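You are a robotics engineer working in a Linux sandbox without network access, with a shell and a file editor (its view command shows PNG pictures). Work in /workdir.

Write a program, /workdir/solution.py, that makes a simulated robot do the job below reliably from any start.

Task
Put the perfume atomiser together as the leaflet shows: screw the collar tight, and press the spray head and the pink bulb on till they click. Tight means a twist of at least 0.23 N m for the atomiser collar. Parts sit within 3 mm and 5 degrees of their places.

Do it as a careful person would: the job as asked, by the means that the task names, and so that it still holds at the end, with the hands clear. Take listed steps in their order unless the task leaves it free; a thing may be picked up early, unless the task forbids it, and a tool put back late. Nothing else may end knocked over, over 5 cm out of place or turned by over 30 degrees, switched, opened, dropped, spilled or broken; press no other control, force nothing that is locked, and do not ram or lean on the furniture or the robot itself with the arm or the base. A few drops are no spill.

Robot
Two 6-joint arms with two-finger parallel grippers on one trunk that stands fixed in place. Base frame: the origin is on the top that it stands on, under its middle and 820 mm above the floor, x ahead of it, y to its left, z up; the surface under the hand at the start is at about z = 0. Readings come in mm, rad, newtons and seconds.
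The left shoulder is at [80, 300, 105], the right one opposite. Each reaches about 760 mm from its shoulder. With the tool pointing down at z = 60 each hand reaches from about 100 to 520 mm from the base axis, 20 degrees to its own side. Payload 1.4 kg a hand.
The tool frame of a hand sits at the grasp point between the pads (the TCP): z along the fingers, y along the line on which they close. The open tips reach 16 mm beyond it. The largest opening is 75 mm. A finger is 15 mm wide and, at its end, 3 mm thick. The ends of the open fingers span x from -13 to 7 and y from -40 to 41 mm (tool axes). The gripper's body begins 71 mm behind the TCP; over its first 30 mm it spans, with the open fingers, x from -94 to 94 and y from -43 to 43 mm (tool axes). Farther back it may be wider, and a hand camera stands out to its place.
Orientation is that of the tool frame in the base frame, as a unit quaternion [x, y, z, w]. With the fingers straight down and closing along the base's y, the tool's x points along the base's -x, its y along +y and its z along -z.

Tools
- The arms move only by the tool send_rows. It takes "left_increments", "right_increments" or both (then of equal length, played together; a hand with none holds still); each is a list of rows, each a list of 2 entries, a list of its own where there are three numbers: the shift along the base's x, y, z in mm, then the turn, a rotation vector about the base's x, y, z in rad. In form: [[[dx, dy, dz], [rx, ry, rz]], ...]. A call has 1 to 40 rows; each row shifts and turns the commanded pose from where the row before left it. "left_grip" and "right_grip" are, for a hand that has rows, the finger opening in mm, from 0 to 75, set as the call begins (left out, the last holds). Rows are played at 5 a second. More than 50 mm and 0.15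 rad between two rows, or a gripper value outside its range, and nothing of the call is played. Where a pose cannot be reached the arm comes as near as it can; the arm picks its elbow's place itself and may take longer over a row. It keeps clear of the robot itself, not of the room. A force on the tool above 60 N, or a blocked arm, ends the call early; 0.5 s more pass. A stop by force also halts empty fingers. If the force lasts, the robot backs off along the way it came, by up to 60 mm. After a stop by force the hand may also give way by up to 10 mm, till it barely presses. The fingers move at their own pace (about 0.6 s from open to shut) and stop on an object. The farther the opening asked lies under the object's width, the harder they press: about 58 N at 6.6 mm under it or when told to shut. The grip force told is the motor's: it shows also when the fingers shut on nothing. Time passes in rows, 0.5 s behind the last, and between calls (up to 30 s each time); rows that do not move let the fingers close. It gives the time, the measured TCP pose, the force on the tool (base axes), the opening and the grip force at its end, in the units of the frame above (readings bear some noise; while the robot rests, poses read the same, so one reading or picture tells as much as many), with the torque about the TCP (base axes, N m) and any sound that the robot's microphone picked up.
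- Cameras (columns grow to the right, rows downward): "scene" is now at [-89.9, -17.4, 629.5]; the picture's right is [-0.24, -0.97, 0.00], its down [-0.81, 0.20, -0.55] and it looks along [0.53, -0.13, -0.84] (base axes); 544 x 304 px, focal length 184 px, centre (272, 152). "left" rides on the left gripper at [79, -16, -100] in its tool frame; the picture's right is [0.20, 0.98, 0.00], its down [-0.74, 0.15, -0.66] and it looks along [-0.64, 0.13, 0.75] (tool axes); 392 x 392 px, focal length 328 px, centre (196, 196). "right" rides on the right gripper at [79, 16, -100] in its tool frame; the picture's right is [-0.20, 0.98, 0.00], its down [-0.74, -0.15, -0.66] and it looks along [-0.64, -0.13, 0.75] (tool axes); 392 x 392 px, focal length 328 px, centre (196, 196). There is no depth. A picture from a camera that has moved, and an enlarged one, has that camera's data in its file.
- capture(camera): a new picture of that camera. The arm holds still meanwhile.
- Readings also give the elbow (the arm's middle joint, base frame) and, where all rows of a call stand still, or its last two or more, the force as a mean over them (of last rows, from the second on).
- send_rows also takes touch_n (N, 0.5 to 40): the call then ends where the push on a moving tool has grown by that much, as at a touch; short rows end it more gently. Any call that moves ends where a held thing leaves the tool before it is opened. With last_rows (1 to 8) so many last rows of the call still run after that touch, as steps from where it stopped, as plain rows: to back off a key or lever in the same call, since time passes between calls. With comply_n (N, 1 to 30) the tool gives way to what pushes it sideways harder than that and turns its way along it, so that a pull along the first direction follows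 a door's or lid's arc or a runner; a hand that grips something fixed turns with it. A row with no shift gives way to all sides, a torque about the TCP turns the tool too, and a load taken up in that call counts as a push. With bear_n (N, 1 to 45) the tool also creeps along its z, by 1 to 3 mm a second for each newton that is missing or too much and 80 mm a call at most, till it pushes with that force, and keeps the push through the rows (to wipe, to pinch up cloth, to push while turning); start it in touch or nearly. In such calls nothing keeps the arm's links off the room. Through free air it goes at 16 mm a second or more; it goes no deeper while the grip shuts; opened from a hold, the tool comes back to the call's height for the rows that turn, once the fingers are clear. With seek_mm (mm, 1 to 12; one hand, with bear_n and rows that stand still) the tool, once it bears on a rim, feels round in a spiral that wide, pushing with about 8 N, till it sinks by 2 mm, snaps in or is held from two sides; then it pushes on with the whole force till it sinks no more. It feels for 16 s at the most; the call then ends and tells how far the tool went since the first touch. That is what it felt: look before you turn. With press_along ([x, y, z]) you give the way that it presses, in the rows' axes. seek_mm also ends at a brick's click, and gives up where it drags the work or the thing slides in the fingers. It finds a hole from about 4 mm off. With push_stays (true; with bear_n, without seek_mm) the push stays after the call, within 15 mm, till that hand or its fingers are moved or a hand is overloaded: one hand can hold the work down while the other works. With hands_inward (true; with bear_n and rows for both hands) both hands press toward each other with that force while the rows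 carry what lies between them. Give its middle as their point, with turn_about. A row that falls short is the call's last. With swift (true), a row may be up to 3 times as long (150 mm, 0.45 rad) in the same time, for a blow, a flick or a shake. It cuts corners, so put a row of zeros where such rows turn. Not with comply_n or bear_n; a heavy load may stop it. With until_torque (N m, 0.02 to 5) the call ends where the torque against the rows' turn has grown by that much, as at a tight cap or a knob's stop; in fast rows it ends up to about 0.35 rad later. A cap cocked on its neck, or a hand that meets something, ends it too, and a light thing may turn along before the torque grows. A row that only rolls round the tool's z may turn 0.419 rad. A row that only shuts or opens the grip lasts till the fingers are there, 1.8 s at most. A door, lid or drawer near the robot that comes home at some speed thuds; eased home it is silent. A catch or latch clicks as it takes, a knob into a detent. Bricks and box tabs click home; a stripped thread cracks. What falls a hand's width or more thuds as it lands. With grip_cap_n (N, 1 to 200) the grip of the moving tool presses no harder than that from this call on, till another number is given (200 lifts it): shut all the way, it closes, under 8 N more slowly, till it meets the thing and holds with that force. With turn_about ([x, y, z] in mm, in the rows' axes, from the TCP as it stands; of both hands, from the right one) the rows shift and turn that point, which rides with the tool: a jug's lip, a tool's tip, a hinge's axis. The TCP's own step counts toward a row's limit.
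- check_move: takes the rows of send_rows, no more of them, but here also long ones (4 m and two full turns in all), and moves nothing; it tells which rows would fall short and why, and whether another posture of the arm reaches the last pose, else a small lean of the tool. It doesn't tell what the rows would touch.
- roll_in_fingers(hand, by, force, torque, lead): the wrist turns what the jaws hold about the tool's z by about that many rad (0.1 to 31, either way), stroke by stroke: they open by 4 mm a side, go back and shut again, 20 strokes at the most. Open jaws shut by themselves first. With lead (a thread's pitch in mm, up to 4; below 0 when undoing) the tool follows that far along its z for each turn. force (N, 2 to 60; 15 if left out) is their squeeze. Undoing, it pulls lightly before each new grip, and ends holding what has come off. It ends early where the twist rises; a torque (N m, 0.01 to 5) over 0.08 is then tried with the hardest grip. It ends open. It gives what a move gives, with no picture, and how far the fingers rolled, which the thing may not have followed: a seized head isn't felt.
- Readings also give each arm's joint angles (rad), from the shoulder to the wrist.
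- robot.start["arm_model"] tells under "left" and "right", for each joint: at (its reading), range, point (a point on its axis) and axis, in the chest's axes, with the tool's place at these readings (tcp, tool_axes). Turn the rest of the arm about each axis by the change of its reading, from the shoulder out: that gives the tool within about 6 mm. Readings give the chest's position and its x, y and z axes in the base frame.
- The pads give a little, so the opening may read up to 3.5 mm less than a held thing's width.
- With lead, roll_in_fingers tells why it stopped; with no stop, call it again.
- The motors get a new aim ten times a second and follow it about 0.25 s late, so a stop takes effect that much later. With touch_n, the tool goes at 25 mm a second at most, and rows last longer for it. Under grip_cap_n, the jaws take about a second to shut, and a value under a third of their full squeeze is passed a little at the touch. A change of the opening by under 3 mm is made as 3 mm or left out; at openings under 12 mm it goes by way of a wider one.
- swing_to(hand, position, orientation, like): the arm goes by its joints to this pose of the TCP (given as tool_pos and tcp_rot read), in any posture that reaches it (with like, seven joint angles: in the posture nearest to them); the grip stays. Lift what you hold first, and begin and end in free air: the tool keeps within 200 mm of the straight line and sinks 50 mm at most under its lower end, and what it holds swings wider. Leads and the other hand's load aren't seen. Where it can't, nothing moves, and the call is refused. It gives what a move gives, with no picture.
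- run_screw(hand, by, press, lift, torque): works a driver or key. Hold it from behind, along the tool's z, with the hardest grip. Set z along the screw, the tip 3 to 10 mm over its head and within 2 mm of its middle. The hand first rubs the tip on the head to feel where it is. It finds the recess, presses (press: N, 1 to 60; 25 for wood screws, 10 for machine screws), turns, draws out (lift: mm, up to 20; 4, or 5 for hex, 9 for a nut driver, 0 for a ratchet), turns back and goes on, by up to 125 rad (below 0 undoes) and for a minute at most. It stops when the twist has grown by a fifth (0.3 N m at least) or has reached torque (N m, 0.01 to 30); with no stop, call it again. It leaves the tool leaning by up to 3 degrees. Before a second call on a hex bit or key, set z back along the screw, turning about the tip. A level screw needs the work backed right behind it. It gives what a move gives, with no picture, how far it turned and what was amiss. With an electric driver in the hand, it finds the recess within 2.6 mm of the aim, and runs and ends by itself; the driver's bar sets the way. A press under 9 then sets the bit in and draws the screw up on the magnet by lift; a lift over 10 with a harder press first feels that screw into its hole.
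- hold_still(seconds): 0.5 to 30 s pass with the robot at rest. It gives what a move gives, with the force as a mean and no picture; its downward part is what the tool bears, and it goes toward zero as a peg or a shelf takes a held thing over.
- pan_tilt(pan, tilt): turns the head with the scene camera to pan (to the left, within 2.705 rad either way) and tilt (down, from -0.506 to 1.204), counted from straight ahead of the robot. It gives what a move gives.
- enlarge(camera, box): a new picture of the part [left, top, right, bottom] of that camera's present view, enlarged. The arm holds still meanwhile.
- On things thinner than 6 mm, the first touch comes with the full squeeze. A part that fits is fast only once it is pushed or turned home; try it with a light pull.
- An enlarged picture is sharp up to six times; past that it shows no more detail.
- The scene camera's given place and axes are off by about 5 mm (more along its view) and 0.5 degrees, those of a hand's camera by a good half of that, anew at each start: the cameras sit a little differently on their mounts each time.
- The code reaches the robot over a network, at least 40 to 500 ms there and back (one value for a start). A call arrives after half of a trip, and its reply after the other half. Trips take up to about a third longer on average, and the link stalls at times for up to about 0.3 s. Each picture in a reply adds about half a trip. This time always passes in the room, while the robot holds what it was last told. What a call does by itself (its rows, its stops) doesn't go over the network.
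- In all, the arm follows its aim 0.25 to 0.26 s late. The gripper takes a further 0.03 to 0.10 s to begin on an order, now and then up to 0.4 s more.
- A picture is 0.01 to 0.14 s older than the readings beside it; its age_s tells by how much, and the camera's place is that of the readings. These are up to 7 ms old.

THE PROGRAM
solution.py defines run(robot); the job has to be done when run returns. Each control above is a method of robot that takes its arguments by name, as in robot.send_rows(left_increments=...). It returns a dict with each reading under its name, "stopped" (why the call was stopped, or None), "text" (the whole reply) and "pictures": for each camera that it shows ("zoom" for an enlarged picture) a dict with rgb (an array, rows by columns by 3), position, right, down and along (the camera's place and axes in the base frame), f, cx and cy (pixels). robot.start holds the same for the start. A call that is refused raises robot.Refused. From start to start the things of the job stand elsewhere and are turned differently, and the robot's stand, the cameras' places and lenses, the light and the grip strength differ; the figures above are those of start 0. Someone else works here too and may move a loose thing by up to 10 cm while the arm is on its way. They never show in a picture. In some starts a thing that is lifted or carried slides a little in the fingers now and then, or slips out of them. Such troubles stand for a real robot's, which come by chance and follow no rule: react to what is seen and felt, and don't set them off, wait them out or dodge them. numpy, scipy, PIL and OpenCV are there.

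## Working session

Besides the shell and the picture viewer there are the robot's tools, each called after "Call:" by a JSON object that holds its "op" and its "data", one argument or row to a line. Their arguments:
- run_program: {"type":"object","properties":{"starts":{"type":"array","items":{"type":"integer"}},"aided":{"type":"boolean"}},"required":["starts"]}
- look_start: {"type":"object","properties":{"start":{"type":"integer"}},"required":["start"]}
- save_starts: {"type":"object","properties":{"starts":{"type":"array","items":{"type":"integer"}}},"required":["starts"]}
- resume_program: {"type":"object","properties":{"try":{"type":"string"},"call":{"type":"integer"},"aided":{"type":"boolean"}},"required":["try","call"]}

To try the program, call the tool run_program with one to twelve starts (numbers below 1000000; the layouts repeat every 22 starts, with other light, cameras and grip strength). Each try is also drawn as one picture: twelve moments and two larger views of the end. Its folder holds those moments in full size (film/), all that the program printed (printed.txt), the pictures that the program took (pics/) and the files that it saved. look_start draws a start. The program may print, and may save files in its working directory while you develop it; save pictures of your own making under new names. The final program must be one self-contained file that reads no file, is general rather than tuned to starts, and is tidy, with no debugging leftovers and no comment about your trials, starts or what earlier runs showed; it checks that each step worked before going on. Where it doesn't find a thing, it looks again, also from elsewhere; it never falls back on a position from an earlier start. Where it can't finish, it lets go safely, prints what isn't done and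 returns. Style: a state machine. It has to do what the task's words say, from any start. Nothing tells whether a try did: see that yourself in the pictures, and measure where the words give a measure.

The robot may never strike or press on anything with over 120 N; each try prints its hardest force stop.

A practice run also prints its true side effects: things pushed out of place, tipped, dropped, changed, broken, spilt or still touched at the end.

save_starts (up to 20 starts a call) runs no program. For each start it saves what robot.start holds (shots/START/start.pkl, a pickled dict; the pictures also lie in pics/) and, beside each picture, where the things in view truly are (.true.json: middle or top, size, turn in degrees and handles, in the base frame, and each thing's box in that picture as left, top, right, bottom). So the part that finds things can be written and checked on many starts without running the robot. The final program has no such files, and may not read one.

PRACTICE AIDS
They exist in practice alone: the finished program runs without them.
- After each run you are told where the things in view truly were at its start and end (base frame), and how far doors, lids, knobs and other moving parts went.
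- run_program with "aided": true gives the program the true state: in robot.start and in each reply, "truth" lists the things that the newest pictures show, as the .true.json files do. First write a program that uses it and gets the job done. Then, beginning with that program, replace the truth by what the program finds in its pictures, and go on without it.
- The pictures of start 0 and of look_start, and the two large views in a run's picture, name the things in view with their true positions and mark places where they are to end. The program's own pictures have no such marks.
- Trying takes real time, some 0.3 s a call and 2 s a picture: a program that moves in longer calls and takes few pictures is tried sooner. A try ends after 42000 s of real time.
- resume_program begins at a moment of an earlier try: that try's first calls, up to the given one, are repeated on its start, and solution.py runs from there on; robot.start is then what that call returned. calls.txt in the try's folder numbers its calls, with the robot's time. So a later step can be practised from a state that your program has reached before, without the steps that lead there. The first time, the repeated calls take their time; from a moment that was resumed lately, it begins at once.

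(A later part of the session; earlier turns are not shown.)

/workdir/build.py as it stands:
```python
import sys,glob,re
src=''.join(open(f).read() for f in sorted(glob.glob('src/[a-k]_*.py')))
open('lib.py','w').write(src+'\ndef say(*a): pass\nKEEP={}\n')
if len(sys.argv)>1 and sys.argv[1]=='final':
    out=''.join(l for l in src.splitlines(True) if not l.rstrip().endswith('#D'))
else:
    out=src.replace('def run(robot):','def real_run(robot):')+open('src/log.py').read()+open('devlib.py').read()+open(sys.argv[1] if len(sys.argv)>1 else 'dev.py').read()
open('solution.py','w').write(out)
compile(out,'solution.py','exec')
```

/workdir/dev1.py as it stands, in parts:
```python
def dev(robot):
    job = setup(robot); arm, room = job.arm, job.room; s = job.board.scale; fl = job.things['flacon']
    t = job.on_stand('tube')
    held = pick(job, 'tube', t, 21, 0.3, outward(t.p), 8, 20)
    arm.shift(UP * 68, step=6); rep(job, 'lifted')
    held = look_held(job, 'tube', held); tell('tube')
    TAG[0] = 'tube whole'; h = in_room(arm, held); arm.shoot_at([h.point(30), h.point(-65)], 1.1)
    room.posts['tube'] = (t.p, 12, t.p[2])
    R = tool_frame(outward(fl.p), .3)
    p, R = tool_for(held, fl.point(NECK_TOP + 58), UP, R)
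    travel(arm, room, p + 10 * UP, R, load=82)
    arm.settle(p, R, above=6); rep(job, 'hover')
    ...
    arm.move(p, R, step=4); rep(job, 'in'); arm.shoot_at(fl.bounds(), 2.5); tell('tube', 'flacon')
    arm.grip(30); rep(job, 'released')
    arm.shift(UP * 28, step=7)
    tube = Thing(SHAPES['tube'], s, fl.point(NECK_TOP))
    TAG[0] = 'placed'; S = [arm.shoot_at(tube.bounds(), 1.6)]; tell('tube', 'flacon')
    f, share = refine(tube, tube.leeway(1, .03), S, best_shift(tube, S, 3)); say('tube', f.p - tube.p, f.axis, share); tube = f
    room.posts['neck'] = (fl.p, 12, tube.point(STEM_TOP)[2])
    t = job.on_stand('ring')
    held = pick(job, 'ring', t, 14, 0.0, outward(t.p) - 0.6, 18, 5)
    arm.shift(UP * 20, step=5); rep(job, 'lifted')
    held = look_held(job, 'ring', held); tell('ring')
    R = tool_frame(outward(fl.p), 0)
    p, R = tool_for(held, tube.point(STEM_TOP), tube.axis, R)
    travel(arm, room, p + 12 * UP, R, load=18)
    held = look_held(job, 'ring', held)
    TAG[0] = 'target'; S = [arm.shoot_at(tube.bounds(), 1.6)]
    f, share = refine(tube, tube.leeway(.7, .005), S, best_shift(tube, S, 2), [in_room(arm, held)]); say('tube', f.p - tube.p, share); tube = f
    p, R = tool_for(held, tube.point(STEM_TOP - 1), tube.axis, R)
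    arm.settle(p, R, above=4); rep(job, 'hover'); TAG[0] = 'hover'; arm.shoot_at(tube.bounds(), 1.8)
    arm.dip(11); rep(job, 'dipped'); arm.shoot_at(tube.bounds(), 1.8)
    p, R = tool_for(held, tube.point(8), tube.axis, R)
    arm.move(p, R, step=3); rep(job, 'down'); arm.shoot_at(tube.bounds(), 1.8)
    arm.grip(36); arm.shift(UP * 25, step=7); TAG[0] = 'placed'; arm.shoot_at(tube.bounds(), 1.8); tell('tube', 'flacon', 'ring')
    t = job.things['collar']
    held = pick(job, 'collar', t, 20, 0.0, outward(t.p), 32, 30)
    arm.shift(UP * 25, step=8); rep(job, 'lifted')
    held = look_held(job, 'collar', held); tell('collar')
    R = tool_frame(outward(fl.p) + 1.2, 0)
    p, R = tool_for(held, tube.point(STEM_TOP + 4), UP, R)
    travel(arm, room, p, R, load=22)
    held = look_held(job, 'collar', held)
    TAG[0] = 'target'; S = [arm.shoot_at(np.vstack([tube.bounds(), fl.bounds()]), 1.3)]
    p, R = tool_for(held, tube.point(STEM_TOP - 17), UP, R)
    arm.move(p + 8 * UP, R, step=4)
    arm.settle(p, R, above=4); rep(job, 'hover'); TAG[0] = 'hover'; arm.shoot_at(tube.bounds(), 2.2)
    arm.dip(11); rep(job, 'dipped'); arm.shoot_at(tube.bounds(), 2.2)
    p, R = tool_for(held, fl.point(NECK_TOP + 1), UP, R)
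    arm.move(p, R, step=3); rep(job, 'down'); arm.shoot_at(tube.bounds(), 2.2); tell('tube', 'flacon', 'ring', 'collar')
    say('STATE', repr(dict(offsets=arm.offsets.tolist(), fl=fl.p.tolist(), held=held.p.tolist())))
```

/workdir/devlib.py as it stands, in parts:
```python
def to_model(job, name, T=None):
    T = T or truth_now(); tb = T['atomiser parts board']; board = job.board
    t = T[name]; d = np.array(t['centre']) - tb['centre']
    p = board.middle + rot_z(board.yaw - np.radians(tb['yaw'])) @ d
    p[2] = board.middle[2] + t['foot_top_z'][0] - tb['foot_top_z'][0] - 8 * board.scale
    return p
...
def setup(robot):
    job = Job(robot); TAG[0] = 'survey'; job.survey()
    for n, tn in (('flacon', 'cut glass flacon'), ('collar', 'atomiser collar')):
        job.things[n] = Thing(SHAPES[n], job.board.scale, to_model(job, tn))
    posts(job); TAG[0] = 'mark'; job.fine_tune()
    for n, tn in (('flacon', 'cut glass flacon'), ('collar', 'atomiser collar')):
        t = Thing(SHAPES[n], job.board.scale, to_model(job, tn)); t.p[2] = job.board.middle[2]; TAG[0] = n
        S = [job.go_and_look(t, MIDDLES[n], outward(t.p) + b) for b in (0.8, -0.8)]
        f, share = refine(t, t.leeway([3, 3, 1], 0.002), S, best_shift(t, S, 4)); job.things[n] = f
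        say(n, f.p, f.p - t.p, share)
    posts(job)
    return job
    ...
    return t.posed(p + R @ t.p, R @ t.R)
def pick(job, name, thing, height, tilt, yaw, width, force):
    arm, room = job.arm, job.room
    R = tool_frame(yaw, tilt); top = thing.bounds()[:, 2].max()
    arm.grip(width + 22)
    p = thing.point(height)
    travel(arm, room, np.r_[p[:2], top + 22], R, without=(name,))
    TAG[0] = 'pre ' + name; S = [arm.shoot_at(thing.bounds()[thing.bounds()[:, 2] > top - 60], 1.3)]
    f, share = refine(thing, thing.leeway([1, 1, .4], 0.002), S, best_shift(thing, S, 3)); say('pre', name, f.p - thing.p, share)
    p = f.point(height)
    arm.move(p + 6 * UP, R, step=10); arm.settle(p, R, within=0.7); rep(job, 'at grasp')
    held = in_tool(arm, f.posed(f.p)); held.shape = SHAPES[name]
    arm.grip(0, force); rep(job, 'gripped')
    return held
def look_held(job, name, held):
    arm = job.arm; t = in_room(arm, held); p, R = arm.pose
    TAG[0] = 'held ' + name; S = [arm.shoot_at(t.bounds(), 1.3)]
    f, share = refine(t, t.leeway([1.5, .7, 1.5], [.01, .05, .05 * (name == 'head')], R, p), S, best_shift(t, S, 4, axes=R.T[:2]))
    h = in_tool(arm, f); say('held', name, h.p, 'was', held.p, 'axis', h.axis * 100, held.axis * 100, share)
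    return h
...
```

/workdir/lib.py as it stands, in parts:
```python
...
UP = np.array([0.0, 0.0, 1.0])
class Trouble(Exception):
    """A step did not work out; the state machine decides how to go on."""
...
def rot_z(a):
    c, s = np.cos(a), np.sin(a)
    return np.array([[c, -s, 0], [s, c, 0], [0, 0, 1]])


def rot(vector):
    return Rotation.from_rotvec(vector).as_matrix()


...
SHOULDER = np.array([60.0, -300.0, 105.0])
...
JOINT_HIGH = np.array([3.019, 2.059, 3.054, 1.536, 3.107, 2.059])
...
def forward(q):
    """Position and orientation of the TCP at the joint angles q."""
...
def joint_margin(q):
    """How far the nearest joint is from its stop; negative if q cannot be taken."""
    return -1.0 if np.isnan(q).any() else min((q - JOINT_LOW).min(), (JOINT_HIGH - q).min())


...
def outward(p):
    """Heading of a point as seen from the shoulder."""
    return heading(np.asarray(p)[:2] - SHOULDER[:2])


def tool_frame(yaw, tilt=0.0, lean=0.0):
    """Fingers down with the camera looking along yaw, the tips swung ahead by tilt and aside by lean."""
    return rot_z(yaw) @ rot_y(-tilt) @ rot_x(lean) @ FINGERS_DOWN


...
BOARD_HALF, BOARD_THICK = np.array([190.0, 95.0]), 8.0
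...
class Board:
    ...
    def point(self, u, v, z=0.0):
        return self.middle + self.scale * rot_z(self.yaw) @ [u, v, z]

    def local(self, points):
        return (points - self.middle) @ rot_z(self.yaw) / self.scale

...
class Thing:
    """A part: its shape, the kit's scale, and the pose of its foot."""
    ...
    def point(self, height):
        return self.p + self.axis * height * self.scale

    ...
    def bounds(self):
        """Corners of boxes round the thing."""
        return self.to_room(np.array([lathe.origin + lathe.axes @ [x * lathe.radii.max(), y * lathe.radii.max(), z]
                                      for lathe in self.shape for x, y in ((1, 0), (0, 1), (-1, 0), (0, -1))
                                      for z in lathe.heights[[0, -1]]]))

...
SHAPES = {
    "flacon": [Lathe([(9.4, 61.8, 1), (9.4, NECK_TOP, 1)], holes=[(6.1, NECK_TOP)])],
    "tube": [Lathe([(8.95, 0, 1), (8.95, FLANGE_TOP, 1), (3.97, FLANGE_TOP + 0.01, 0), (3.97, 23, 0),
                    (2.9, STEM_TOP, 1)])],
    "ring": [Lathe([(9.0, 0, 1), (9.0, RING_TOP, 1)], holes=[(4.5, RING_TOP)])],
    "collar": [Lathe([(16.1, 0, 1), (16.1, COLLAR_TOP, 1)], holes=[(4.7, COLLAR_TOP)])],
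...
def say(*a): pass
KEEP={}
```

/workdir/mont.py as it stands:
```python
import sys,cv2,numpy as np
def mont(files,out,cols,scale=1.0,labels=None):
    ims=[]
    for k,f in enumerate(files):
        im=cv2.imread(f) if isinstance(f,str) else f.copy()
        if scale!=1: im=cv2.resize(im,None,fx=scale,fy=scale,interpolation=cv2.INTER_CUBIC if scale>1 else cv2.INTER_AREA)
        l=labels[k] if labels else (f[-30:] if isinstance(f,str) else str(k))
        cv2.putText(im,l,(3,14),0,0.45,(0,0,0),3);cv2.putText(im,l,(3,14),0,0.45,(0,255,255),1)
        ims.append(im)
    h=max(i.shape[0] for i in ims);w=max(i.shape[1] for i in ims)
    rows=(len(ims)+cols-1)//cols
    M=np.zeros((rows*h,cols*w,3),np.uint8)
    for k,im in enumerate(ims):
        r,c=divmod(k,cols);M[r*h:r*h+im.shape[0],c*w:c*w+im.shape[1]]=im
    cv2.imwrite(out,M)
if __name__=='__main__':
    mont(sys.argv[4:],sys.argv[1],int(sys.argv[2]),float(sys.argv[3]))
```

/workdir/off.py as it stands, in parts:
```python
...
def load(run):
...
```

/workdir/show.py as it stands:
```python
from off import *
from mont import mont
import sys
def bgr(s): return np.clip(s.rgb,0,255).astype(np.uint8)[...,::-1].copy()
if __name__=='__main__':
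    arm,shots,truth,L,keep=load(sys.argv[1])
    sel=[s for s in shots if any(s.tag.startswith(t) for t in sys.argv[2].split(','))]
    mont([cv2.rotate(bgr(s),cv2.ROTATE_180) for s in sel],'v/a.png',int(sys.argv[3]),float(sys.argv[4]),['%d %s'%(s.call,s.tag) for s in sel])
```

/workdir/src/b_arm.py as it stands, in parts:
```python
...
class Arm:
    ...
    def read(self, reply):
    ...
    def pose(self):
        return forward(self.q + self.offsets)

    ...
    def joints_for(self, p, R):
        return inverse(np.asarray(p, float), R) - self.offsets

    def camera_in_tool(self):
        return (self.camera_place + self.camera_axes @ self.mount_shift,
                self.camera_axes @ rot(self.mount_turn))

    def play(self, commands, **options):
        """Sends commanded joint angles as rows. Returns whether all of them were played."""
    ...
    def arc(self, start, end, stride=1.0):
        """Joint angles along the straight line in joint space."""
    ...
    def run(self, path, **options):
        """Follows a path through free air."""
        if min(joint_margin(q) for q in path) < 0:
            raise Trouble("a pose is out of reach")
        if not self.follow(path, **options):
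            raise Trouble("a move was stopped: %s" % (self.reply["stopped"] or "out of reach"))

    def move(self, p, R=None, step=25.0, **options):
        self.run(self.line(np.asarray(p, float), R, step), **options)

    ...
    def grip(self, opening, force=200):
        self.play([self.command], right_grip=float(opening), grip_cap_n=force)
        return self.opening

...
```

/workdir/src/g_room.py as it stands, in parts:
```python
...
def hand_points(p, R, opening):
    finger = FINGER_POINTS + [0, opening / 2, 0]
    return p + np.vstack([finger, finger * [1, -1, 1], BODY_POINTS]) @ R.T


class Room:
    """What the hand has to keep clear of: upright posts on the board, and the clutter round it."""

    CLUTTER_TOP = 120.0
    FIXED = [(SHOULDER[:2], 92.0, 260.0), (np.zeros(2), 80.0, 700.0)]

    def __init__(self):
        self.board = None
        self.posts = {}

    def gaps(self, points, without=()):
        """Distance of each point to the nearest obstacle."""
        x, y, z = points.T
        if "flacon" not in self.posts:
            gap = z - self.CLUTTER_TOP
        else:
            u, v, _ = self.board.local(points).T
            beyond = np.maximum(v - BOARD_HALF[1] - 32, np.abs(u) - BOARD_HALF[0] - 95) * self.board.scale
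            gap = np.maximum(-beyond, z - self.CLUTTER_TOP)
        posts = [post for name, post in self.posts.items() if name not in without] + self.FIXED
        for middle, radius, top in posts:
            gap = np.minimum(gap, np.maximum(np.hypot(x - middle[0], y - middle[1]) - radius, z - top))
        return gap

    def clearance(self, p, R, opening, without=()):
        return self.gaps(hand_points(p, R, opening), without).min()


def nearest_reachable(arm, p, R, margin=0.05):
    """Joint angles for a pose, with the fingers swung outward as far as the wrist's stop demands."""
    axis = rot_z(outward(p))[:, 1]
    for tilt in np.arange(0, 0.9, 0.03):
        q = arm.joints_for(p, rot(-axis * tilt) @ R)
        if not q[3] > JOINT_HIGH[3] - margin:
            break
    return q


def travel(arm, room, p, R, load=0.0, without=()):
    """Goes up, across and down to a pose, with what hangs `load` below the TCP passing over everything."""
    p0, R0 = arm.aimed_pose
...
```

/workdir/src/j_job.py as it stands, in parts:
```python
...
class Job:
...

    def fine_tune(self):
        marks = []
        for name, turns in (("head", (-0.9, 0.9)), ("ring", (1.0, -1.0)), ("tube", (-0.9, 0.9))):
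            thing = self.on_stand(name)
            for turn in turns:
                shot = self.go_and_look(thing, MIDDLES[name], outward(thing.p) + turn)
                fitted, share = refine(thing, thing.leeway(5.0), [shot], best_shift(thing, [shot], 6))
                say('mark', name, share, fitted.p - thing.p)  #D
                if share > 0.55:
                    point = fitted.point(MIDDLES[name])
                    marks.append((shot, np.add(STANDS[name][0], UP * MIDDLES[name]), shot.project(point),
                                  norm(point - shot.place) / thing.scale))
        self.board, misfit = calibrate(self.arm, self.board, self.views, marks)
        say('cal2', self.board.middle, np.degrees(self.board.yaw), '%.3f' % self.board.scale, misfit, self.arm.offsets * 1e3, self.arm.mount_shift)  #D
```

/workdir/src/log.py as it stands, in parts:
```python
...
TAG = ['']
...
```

View /workdir/v/a.png

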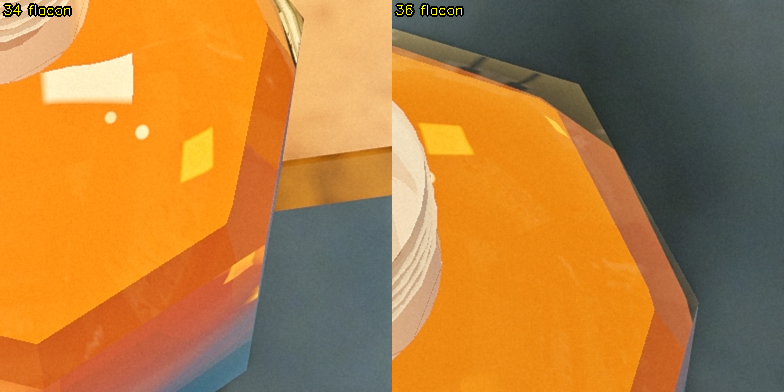

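```bash
cd /workdir && python3 - <<'E'
s=open('src/g_room.py').read()
s=s[:s.index('class Room:')]+'''class Room:
    """What the hand has to keep clear of: upright posts on the board, and the clutter round it."""

    CLUTTER_TOP = 120.0
    ROBOT = [(SHOULDER[:2], 92.0, 260.0), (np.zeros(2), 80.0, 700.0)]

    def __init__(self):
        self.board = None
        self.posts = {}

    def gaps(self, points, posts):
        """Distance of each point to the nearest obstacle."""
        x, y, z = points.T
        gap = z - self.CLUTTER_TOP
        if self.board:
            u, v, _ = self.board.local(points).T * self.board.scale
            half = BOARD_HALF * self.board.scale
            gap = np.maximum(gap, np.minimum(half[1] + 42 - v, half[0] + 100 - np.abs(u)))
        for middle, radius, top in posts:
            gap = np.minimum(gap, np.maximum(np.hypot(x - middle[0], y - middle[1]) - radius, z - top))
        return gap

    def clearance(self, p, R, opening, without=()):
        posts = [post for name, post in self.posts.items() if name not in without]
        return self.gaps(hand_points(p, R, opening), posts + self.ROBOT).min()


def nearest_reachable(arm, p, R, margin=0.05):
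    """Joint angles for a pose, with the fingers swung outward as far as the wrist's stop demands."""
    axis = rot_z(outward(p))[:, 1]
    for tilt in np.arange(0, 0.9, 0.03):
        q = arm.joints_for(p, rot(-axis * tilt) @ R)
        if q[3] < JOINT_HIGH[3] - margin:
            break
    return q


def travel(arm, room, p, R, load=0.0):
    """Goes up, across above everything, and down to a pose; a held thing hangs `load` below the TCP."""
    p0, R0 = arm.aimed_pose
    goal = arm.joints_for(p, R)
    if joint_margin(goal) < 0:
        raise Trouble("a pose is out of reach")
    posts = list(room.posts.values())

    def column(q, foot, frame, level):
        heights = np.linspace(foot[2], level, max(0, int(np.ceil((level - foot[2]) / 20))) + 1)[1:]
        return [q] + [nearest_reachable(arm, np.r_[foot[:2], z], frame) for z in heights]

    lowest = max([top for _, _, top in posts], default=0) + max(16, load) + 12
    for level in np.arange(lowest, 300, 10.0):
        rise, sink = column(arm.aim, p0, R0, level), column(goal, p, R, level)[::-1]
        if np.isnan(rise + sink).any():
            break
        across = arm.arc(rise[-1], sink[0], 0.5)
        if all(room.gaps(hand_points(*forward(q + arm.offsets), arm.opening), posts).min() > 8 for q in across):
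            stops = rise + sink
            return arm.run([q for a, b in zip(stops, stops[1:]) for q in arm.arc(a, b)])
    raise Trouble("no free way for the hand")


def viewpoints(arm, room, target, bearing):
    """Free poses of the TCP from which the camera sees a point, the nearest and best turned first."""
    place, axes = arm.camera_in_tool()
    poses = []
    for turn in (0, 0.25, -0.25, 0.5, -0.5, 0.9, -0.9):
        for tilt in (0.0, 0.15, 0.3, 0.45):
            R = rot(-rot_z(outward(target))[:, 1] * tilt) @ tool_frame(bearing + turn)
            for distance in range(140, 320, 20):
                for row in (0.0, -0.17, -0.33):
                    p = target - R @ (place + distance * axes @ [0, np.sin(row), np.cos(row)])
                    poses.append((distance + 110 * abs(turn) + 30 * tilt + 40 * row, p, R))
    for _, p, R in sorted(poses, key=lambda pose: pose[0]):
        if joint_margin(arm.joints_for(p, R)) > 0.04 and room.clearance(p, R, arm.opening) > 10:
            yield p, R
'''
open('src/g_room.py','w').write(s)
s=open('src/j_job.py').read()
s=s.replace('''    def fine_tune(self):
        marks = []
''','''    def fine_tune(self):
        self.room.board = self.board
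        self.room.posts = {"all": (self.board.middle, 400.0, self.board.point(0, 0, 92)[2])}
        marks = []
''')
open('src/j_job.py','w').write(s)
s=open('devlib.py').read()
s=s.replace('''    for n, tn in (('flacon', 'cut glass flacon'), ('collar', 'atomiser collar')):
        job.things[n] = Thing(SHAPES[n], job.board.scale, to_model(job, tn))
    posts(job); TAG''','''    TAG''')
s=s.replace('''def pick(job, name, thing, height, tilt, yaw, width, force):
    arm, room = job.arm, job.room
    R = tool_frame(yaw, tilt); top = thing.bounds()[:, 2].max()
    arm.grip(width + 22)
    p = thing.point(height)
    travel(arm, room, np.r_[p[:2], top + 22], R, without=(name,))''','''def pick(job, name, thing, height, tilt, yaws, width, force):
    arm, room = job.arm, job.room
    p = thing.point(height); top = thing.bounds()[:, 2].max()
    def merit(yaw):
        R = tool_frame(yaw, tilt)
        if min(joint_margin(arm.joints_for(p + z * UP, R)) for z in (0, 30)) < .05: return -99
        return min(12, room.clearance(p, R, width + 22, (name, 'mat', 'nozzle'))) - abs(yaw - outward(p))
    yaw = max(yaws, key=merit); R = tool_frame(yaw, tilt); say('yaw', yaw - outward(p), merit(yaw))
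    arm.grip(width + 22)
    travel(arm, room, np.r_[p[:2], top + 22], R)''')
s=s.replace("say('pre', name, f.p - thing.p, share)","say('pre', name, f.p - thing.p, share); assert share > .4")
s=s.replace("held.axis * 100, share)","held.axis * 100, share); assert share > .3")
s=s.replace("say(n, f.p, f.p - t.p, share)","say(n, f.p, f.p - t.p, share); assert share > .4")
open('devlib.py','w').write(s)
s=open('dev1.py').read()
s=s.replace("0.3, outward(t.p), 8","0.3, [outward(t.p)], 8").replace("outward(t.p) - 0.6,","outward(t.p) + np.arange(-2, 2.1, .2),").replace("0.0, outward(t.p), 32","0.0, outward(t.p) + np.arange(-2, 2.1, .2), 32")
s=s.replace("R = tool_frame(outward(fl.p) + 1.2, 0)","R = tool_frame(outward(fl.p) + 1.5, 0)")
open('dev1.py','w').write(s)
E
python3 build.py dev1.py
```

```text
(no output)
```

Call:
{"op": "run_program", "data": {
  "starts": [1],
  "aided": true
}}

```text
start 1: the program ran to its end; ended at 188 s after 101 calls; force stops 0; side effects: none; picture: runs/014_start1/film.png
truly, at the start (base frame, mm): cut glass flacon middle [269.0, -51.0, 39.0], turned -136.0 degrees; atomiser collar middle [374.0, -251.0, 10.0], turned -177.0 degrees; atomiser bulb middle [300.0, -358.0, 38.0], turned -90.0 degrees; hair dryer switch middle [365.0, 291.0, 40.0], turned to -0.0 degrees (shut 0.0, open 50.0); hot roller middle [372.0, 348.0, 22.0], turned 90.0 degrees; hair dryer middle [348.0, 258.0, 28.0], turned -90.0 degrees; roller heater lid middle [537.0, 244.0, 94.0], turned to -0.0 degrees (shut 0.0, open 95.0); nail lamp button middle [561.0, -246.0, 101.0], slid to -0.0 (shut 0.0, open 3.0); roller heater switch middle [468.0, 169.0, 21.0], turned to -0.0 degrees (shut 0.0, open 50.0); atomiser parts board middle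 [306.0, -210.0, 27.0], turned -90.0 degrees; roller heater middle [538.0, 244.0, 27.0], turned -90.0 degrees; cleaner start button middle [445.0, 439.0, 17.0], slid to -0.0 (shut 0.0, open 3.0); nail lamp middle [541.0, -191.0, 45.0], turned -90.0 degrees; curling wand cord middle [557.0, -417.0, 41.0]; toothbrush charger middle [567.0, -371.0, 9.0], turned -90.0 degrees; hair dryer cord middle [584.0, 391.0, 48.0]
truly, at the end (base frame, mm): cut glass flacon middle [269.0, -50.0, 39.0], turned -135.0 degrees; atomiser collar middle [377.0, -248.0, 10.0], turned -176.0 degrees; atomiser bulb middle [306.0, -355.0, 38.0], turned -89.0 degrees; hair dryer switch middle [365.0, 291.0, 40.0], turned to -0.0 degrees (shut 0.0, open 50.0); atomiser parts board middle [309.0, -207.0, 27.0], turned -89.0 degrees; hot roller middle [372.0, 348.0, 22.0], turned 90.0 degrees; hair dryer middle [348.0, 258.0, 28.0], turned -90.0 degrees; roller heater lid middle [537.0, 244.0, 94.0], turned to -0.0 degrees (shut 0.0, open 95.0); roller heater switch middle [468.0, 169.0, 21.0], turned to -0.0 degrees (shut 0.0, open 50.0); roller heater middle [538.0, 244.0, 27.0], turned -90.0 degrees; cleaner start button middle [445.0, 439.0, 17.0], slid to -0.0 (shut 0.0, open 3.0); nail lamp middle [541.0, -191.0, 45.0], turned -90.0 degrees; hair dryer cord middle [584.0, 391.0, 48.0]; toothbrush charger middle [567.0, -371.0, 9.0], turned -90.0 degrees; ultrasonic cleaner lid middle [517.0, 489.0, 92.0], turned to -0.0 degrees (shut 0.0, open 100.0); curling wand cord middle [557.0, -417.0, 41.0]
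truly, parts that move: hair dryer switch turns from 0 (shut) to 50 (open) degrees: -0 at the start, -0 to -0 on the way, -0 at the end; roller heater lid turns from 0 (shut) to 95 (open) degrees: -0 at the start, -0 to -0 on the way, -0 at the end; nail lamp button slides from 0 (shut) to 3 (open) mm: -0 at the start, -0 to -0 on the way, -0 at the end; roller heater switch turns from 0 (shut) to 50 (open) degrees: -0 at the start, -0 to -0 on the way, -0 at the end; cleaner start button slides from 0 (shut) to 3 (open) mm: -0 at the start, -0 to -0 on the way, -0 at the end; ultrasonic cleaner lid turns from 0 (shut) to 100 (open) degrees: -0 at the start, -0 to -0 on the way, -0 at the end; curling wand switch turns from 0 (shut) to 50 (open) degrees: -0 at the start, -0 to -0 on the way, -0 at the end; wax heat dial turns from 0 (shut) to 140 (open) degrees: 0 at the start, 0 to 0 on the way, 0 at the end
Traceback (most recent call last):
  File "solution.py", line 979, in run
    try: dev(rec)
         ~~~^^^^^
  File "solution.py", line 1086, in dev
    held = pick(job, 'collar', t, 20, 0.0, outward(t.p) + np.arange(-2, 2.1, .2), 32, 30)
  File "solution.py", line 1031, in pick
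    f, share = refine(thing, thing.leeway([1, 1, .4], 0.002), S, best_shift(thing, S, 3)); say('pre', name, f.p - thing.p, share); assert share > .4
                                                                                                                                          ^^^^^^^^^^
AssertionError
```

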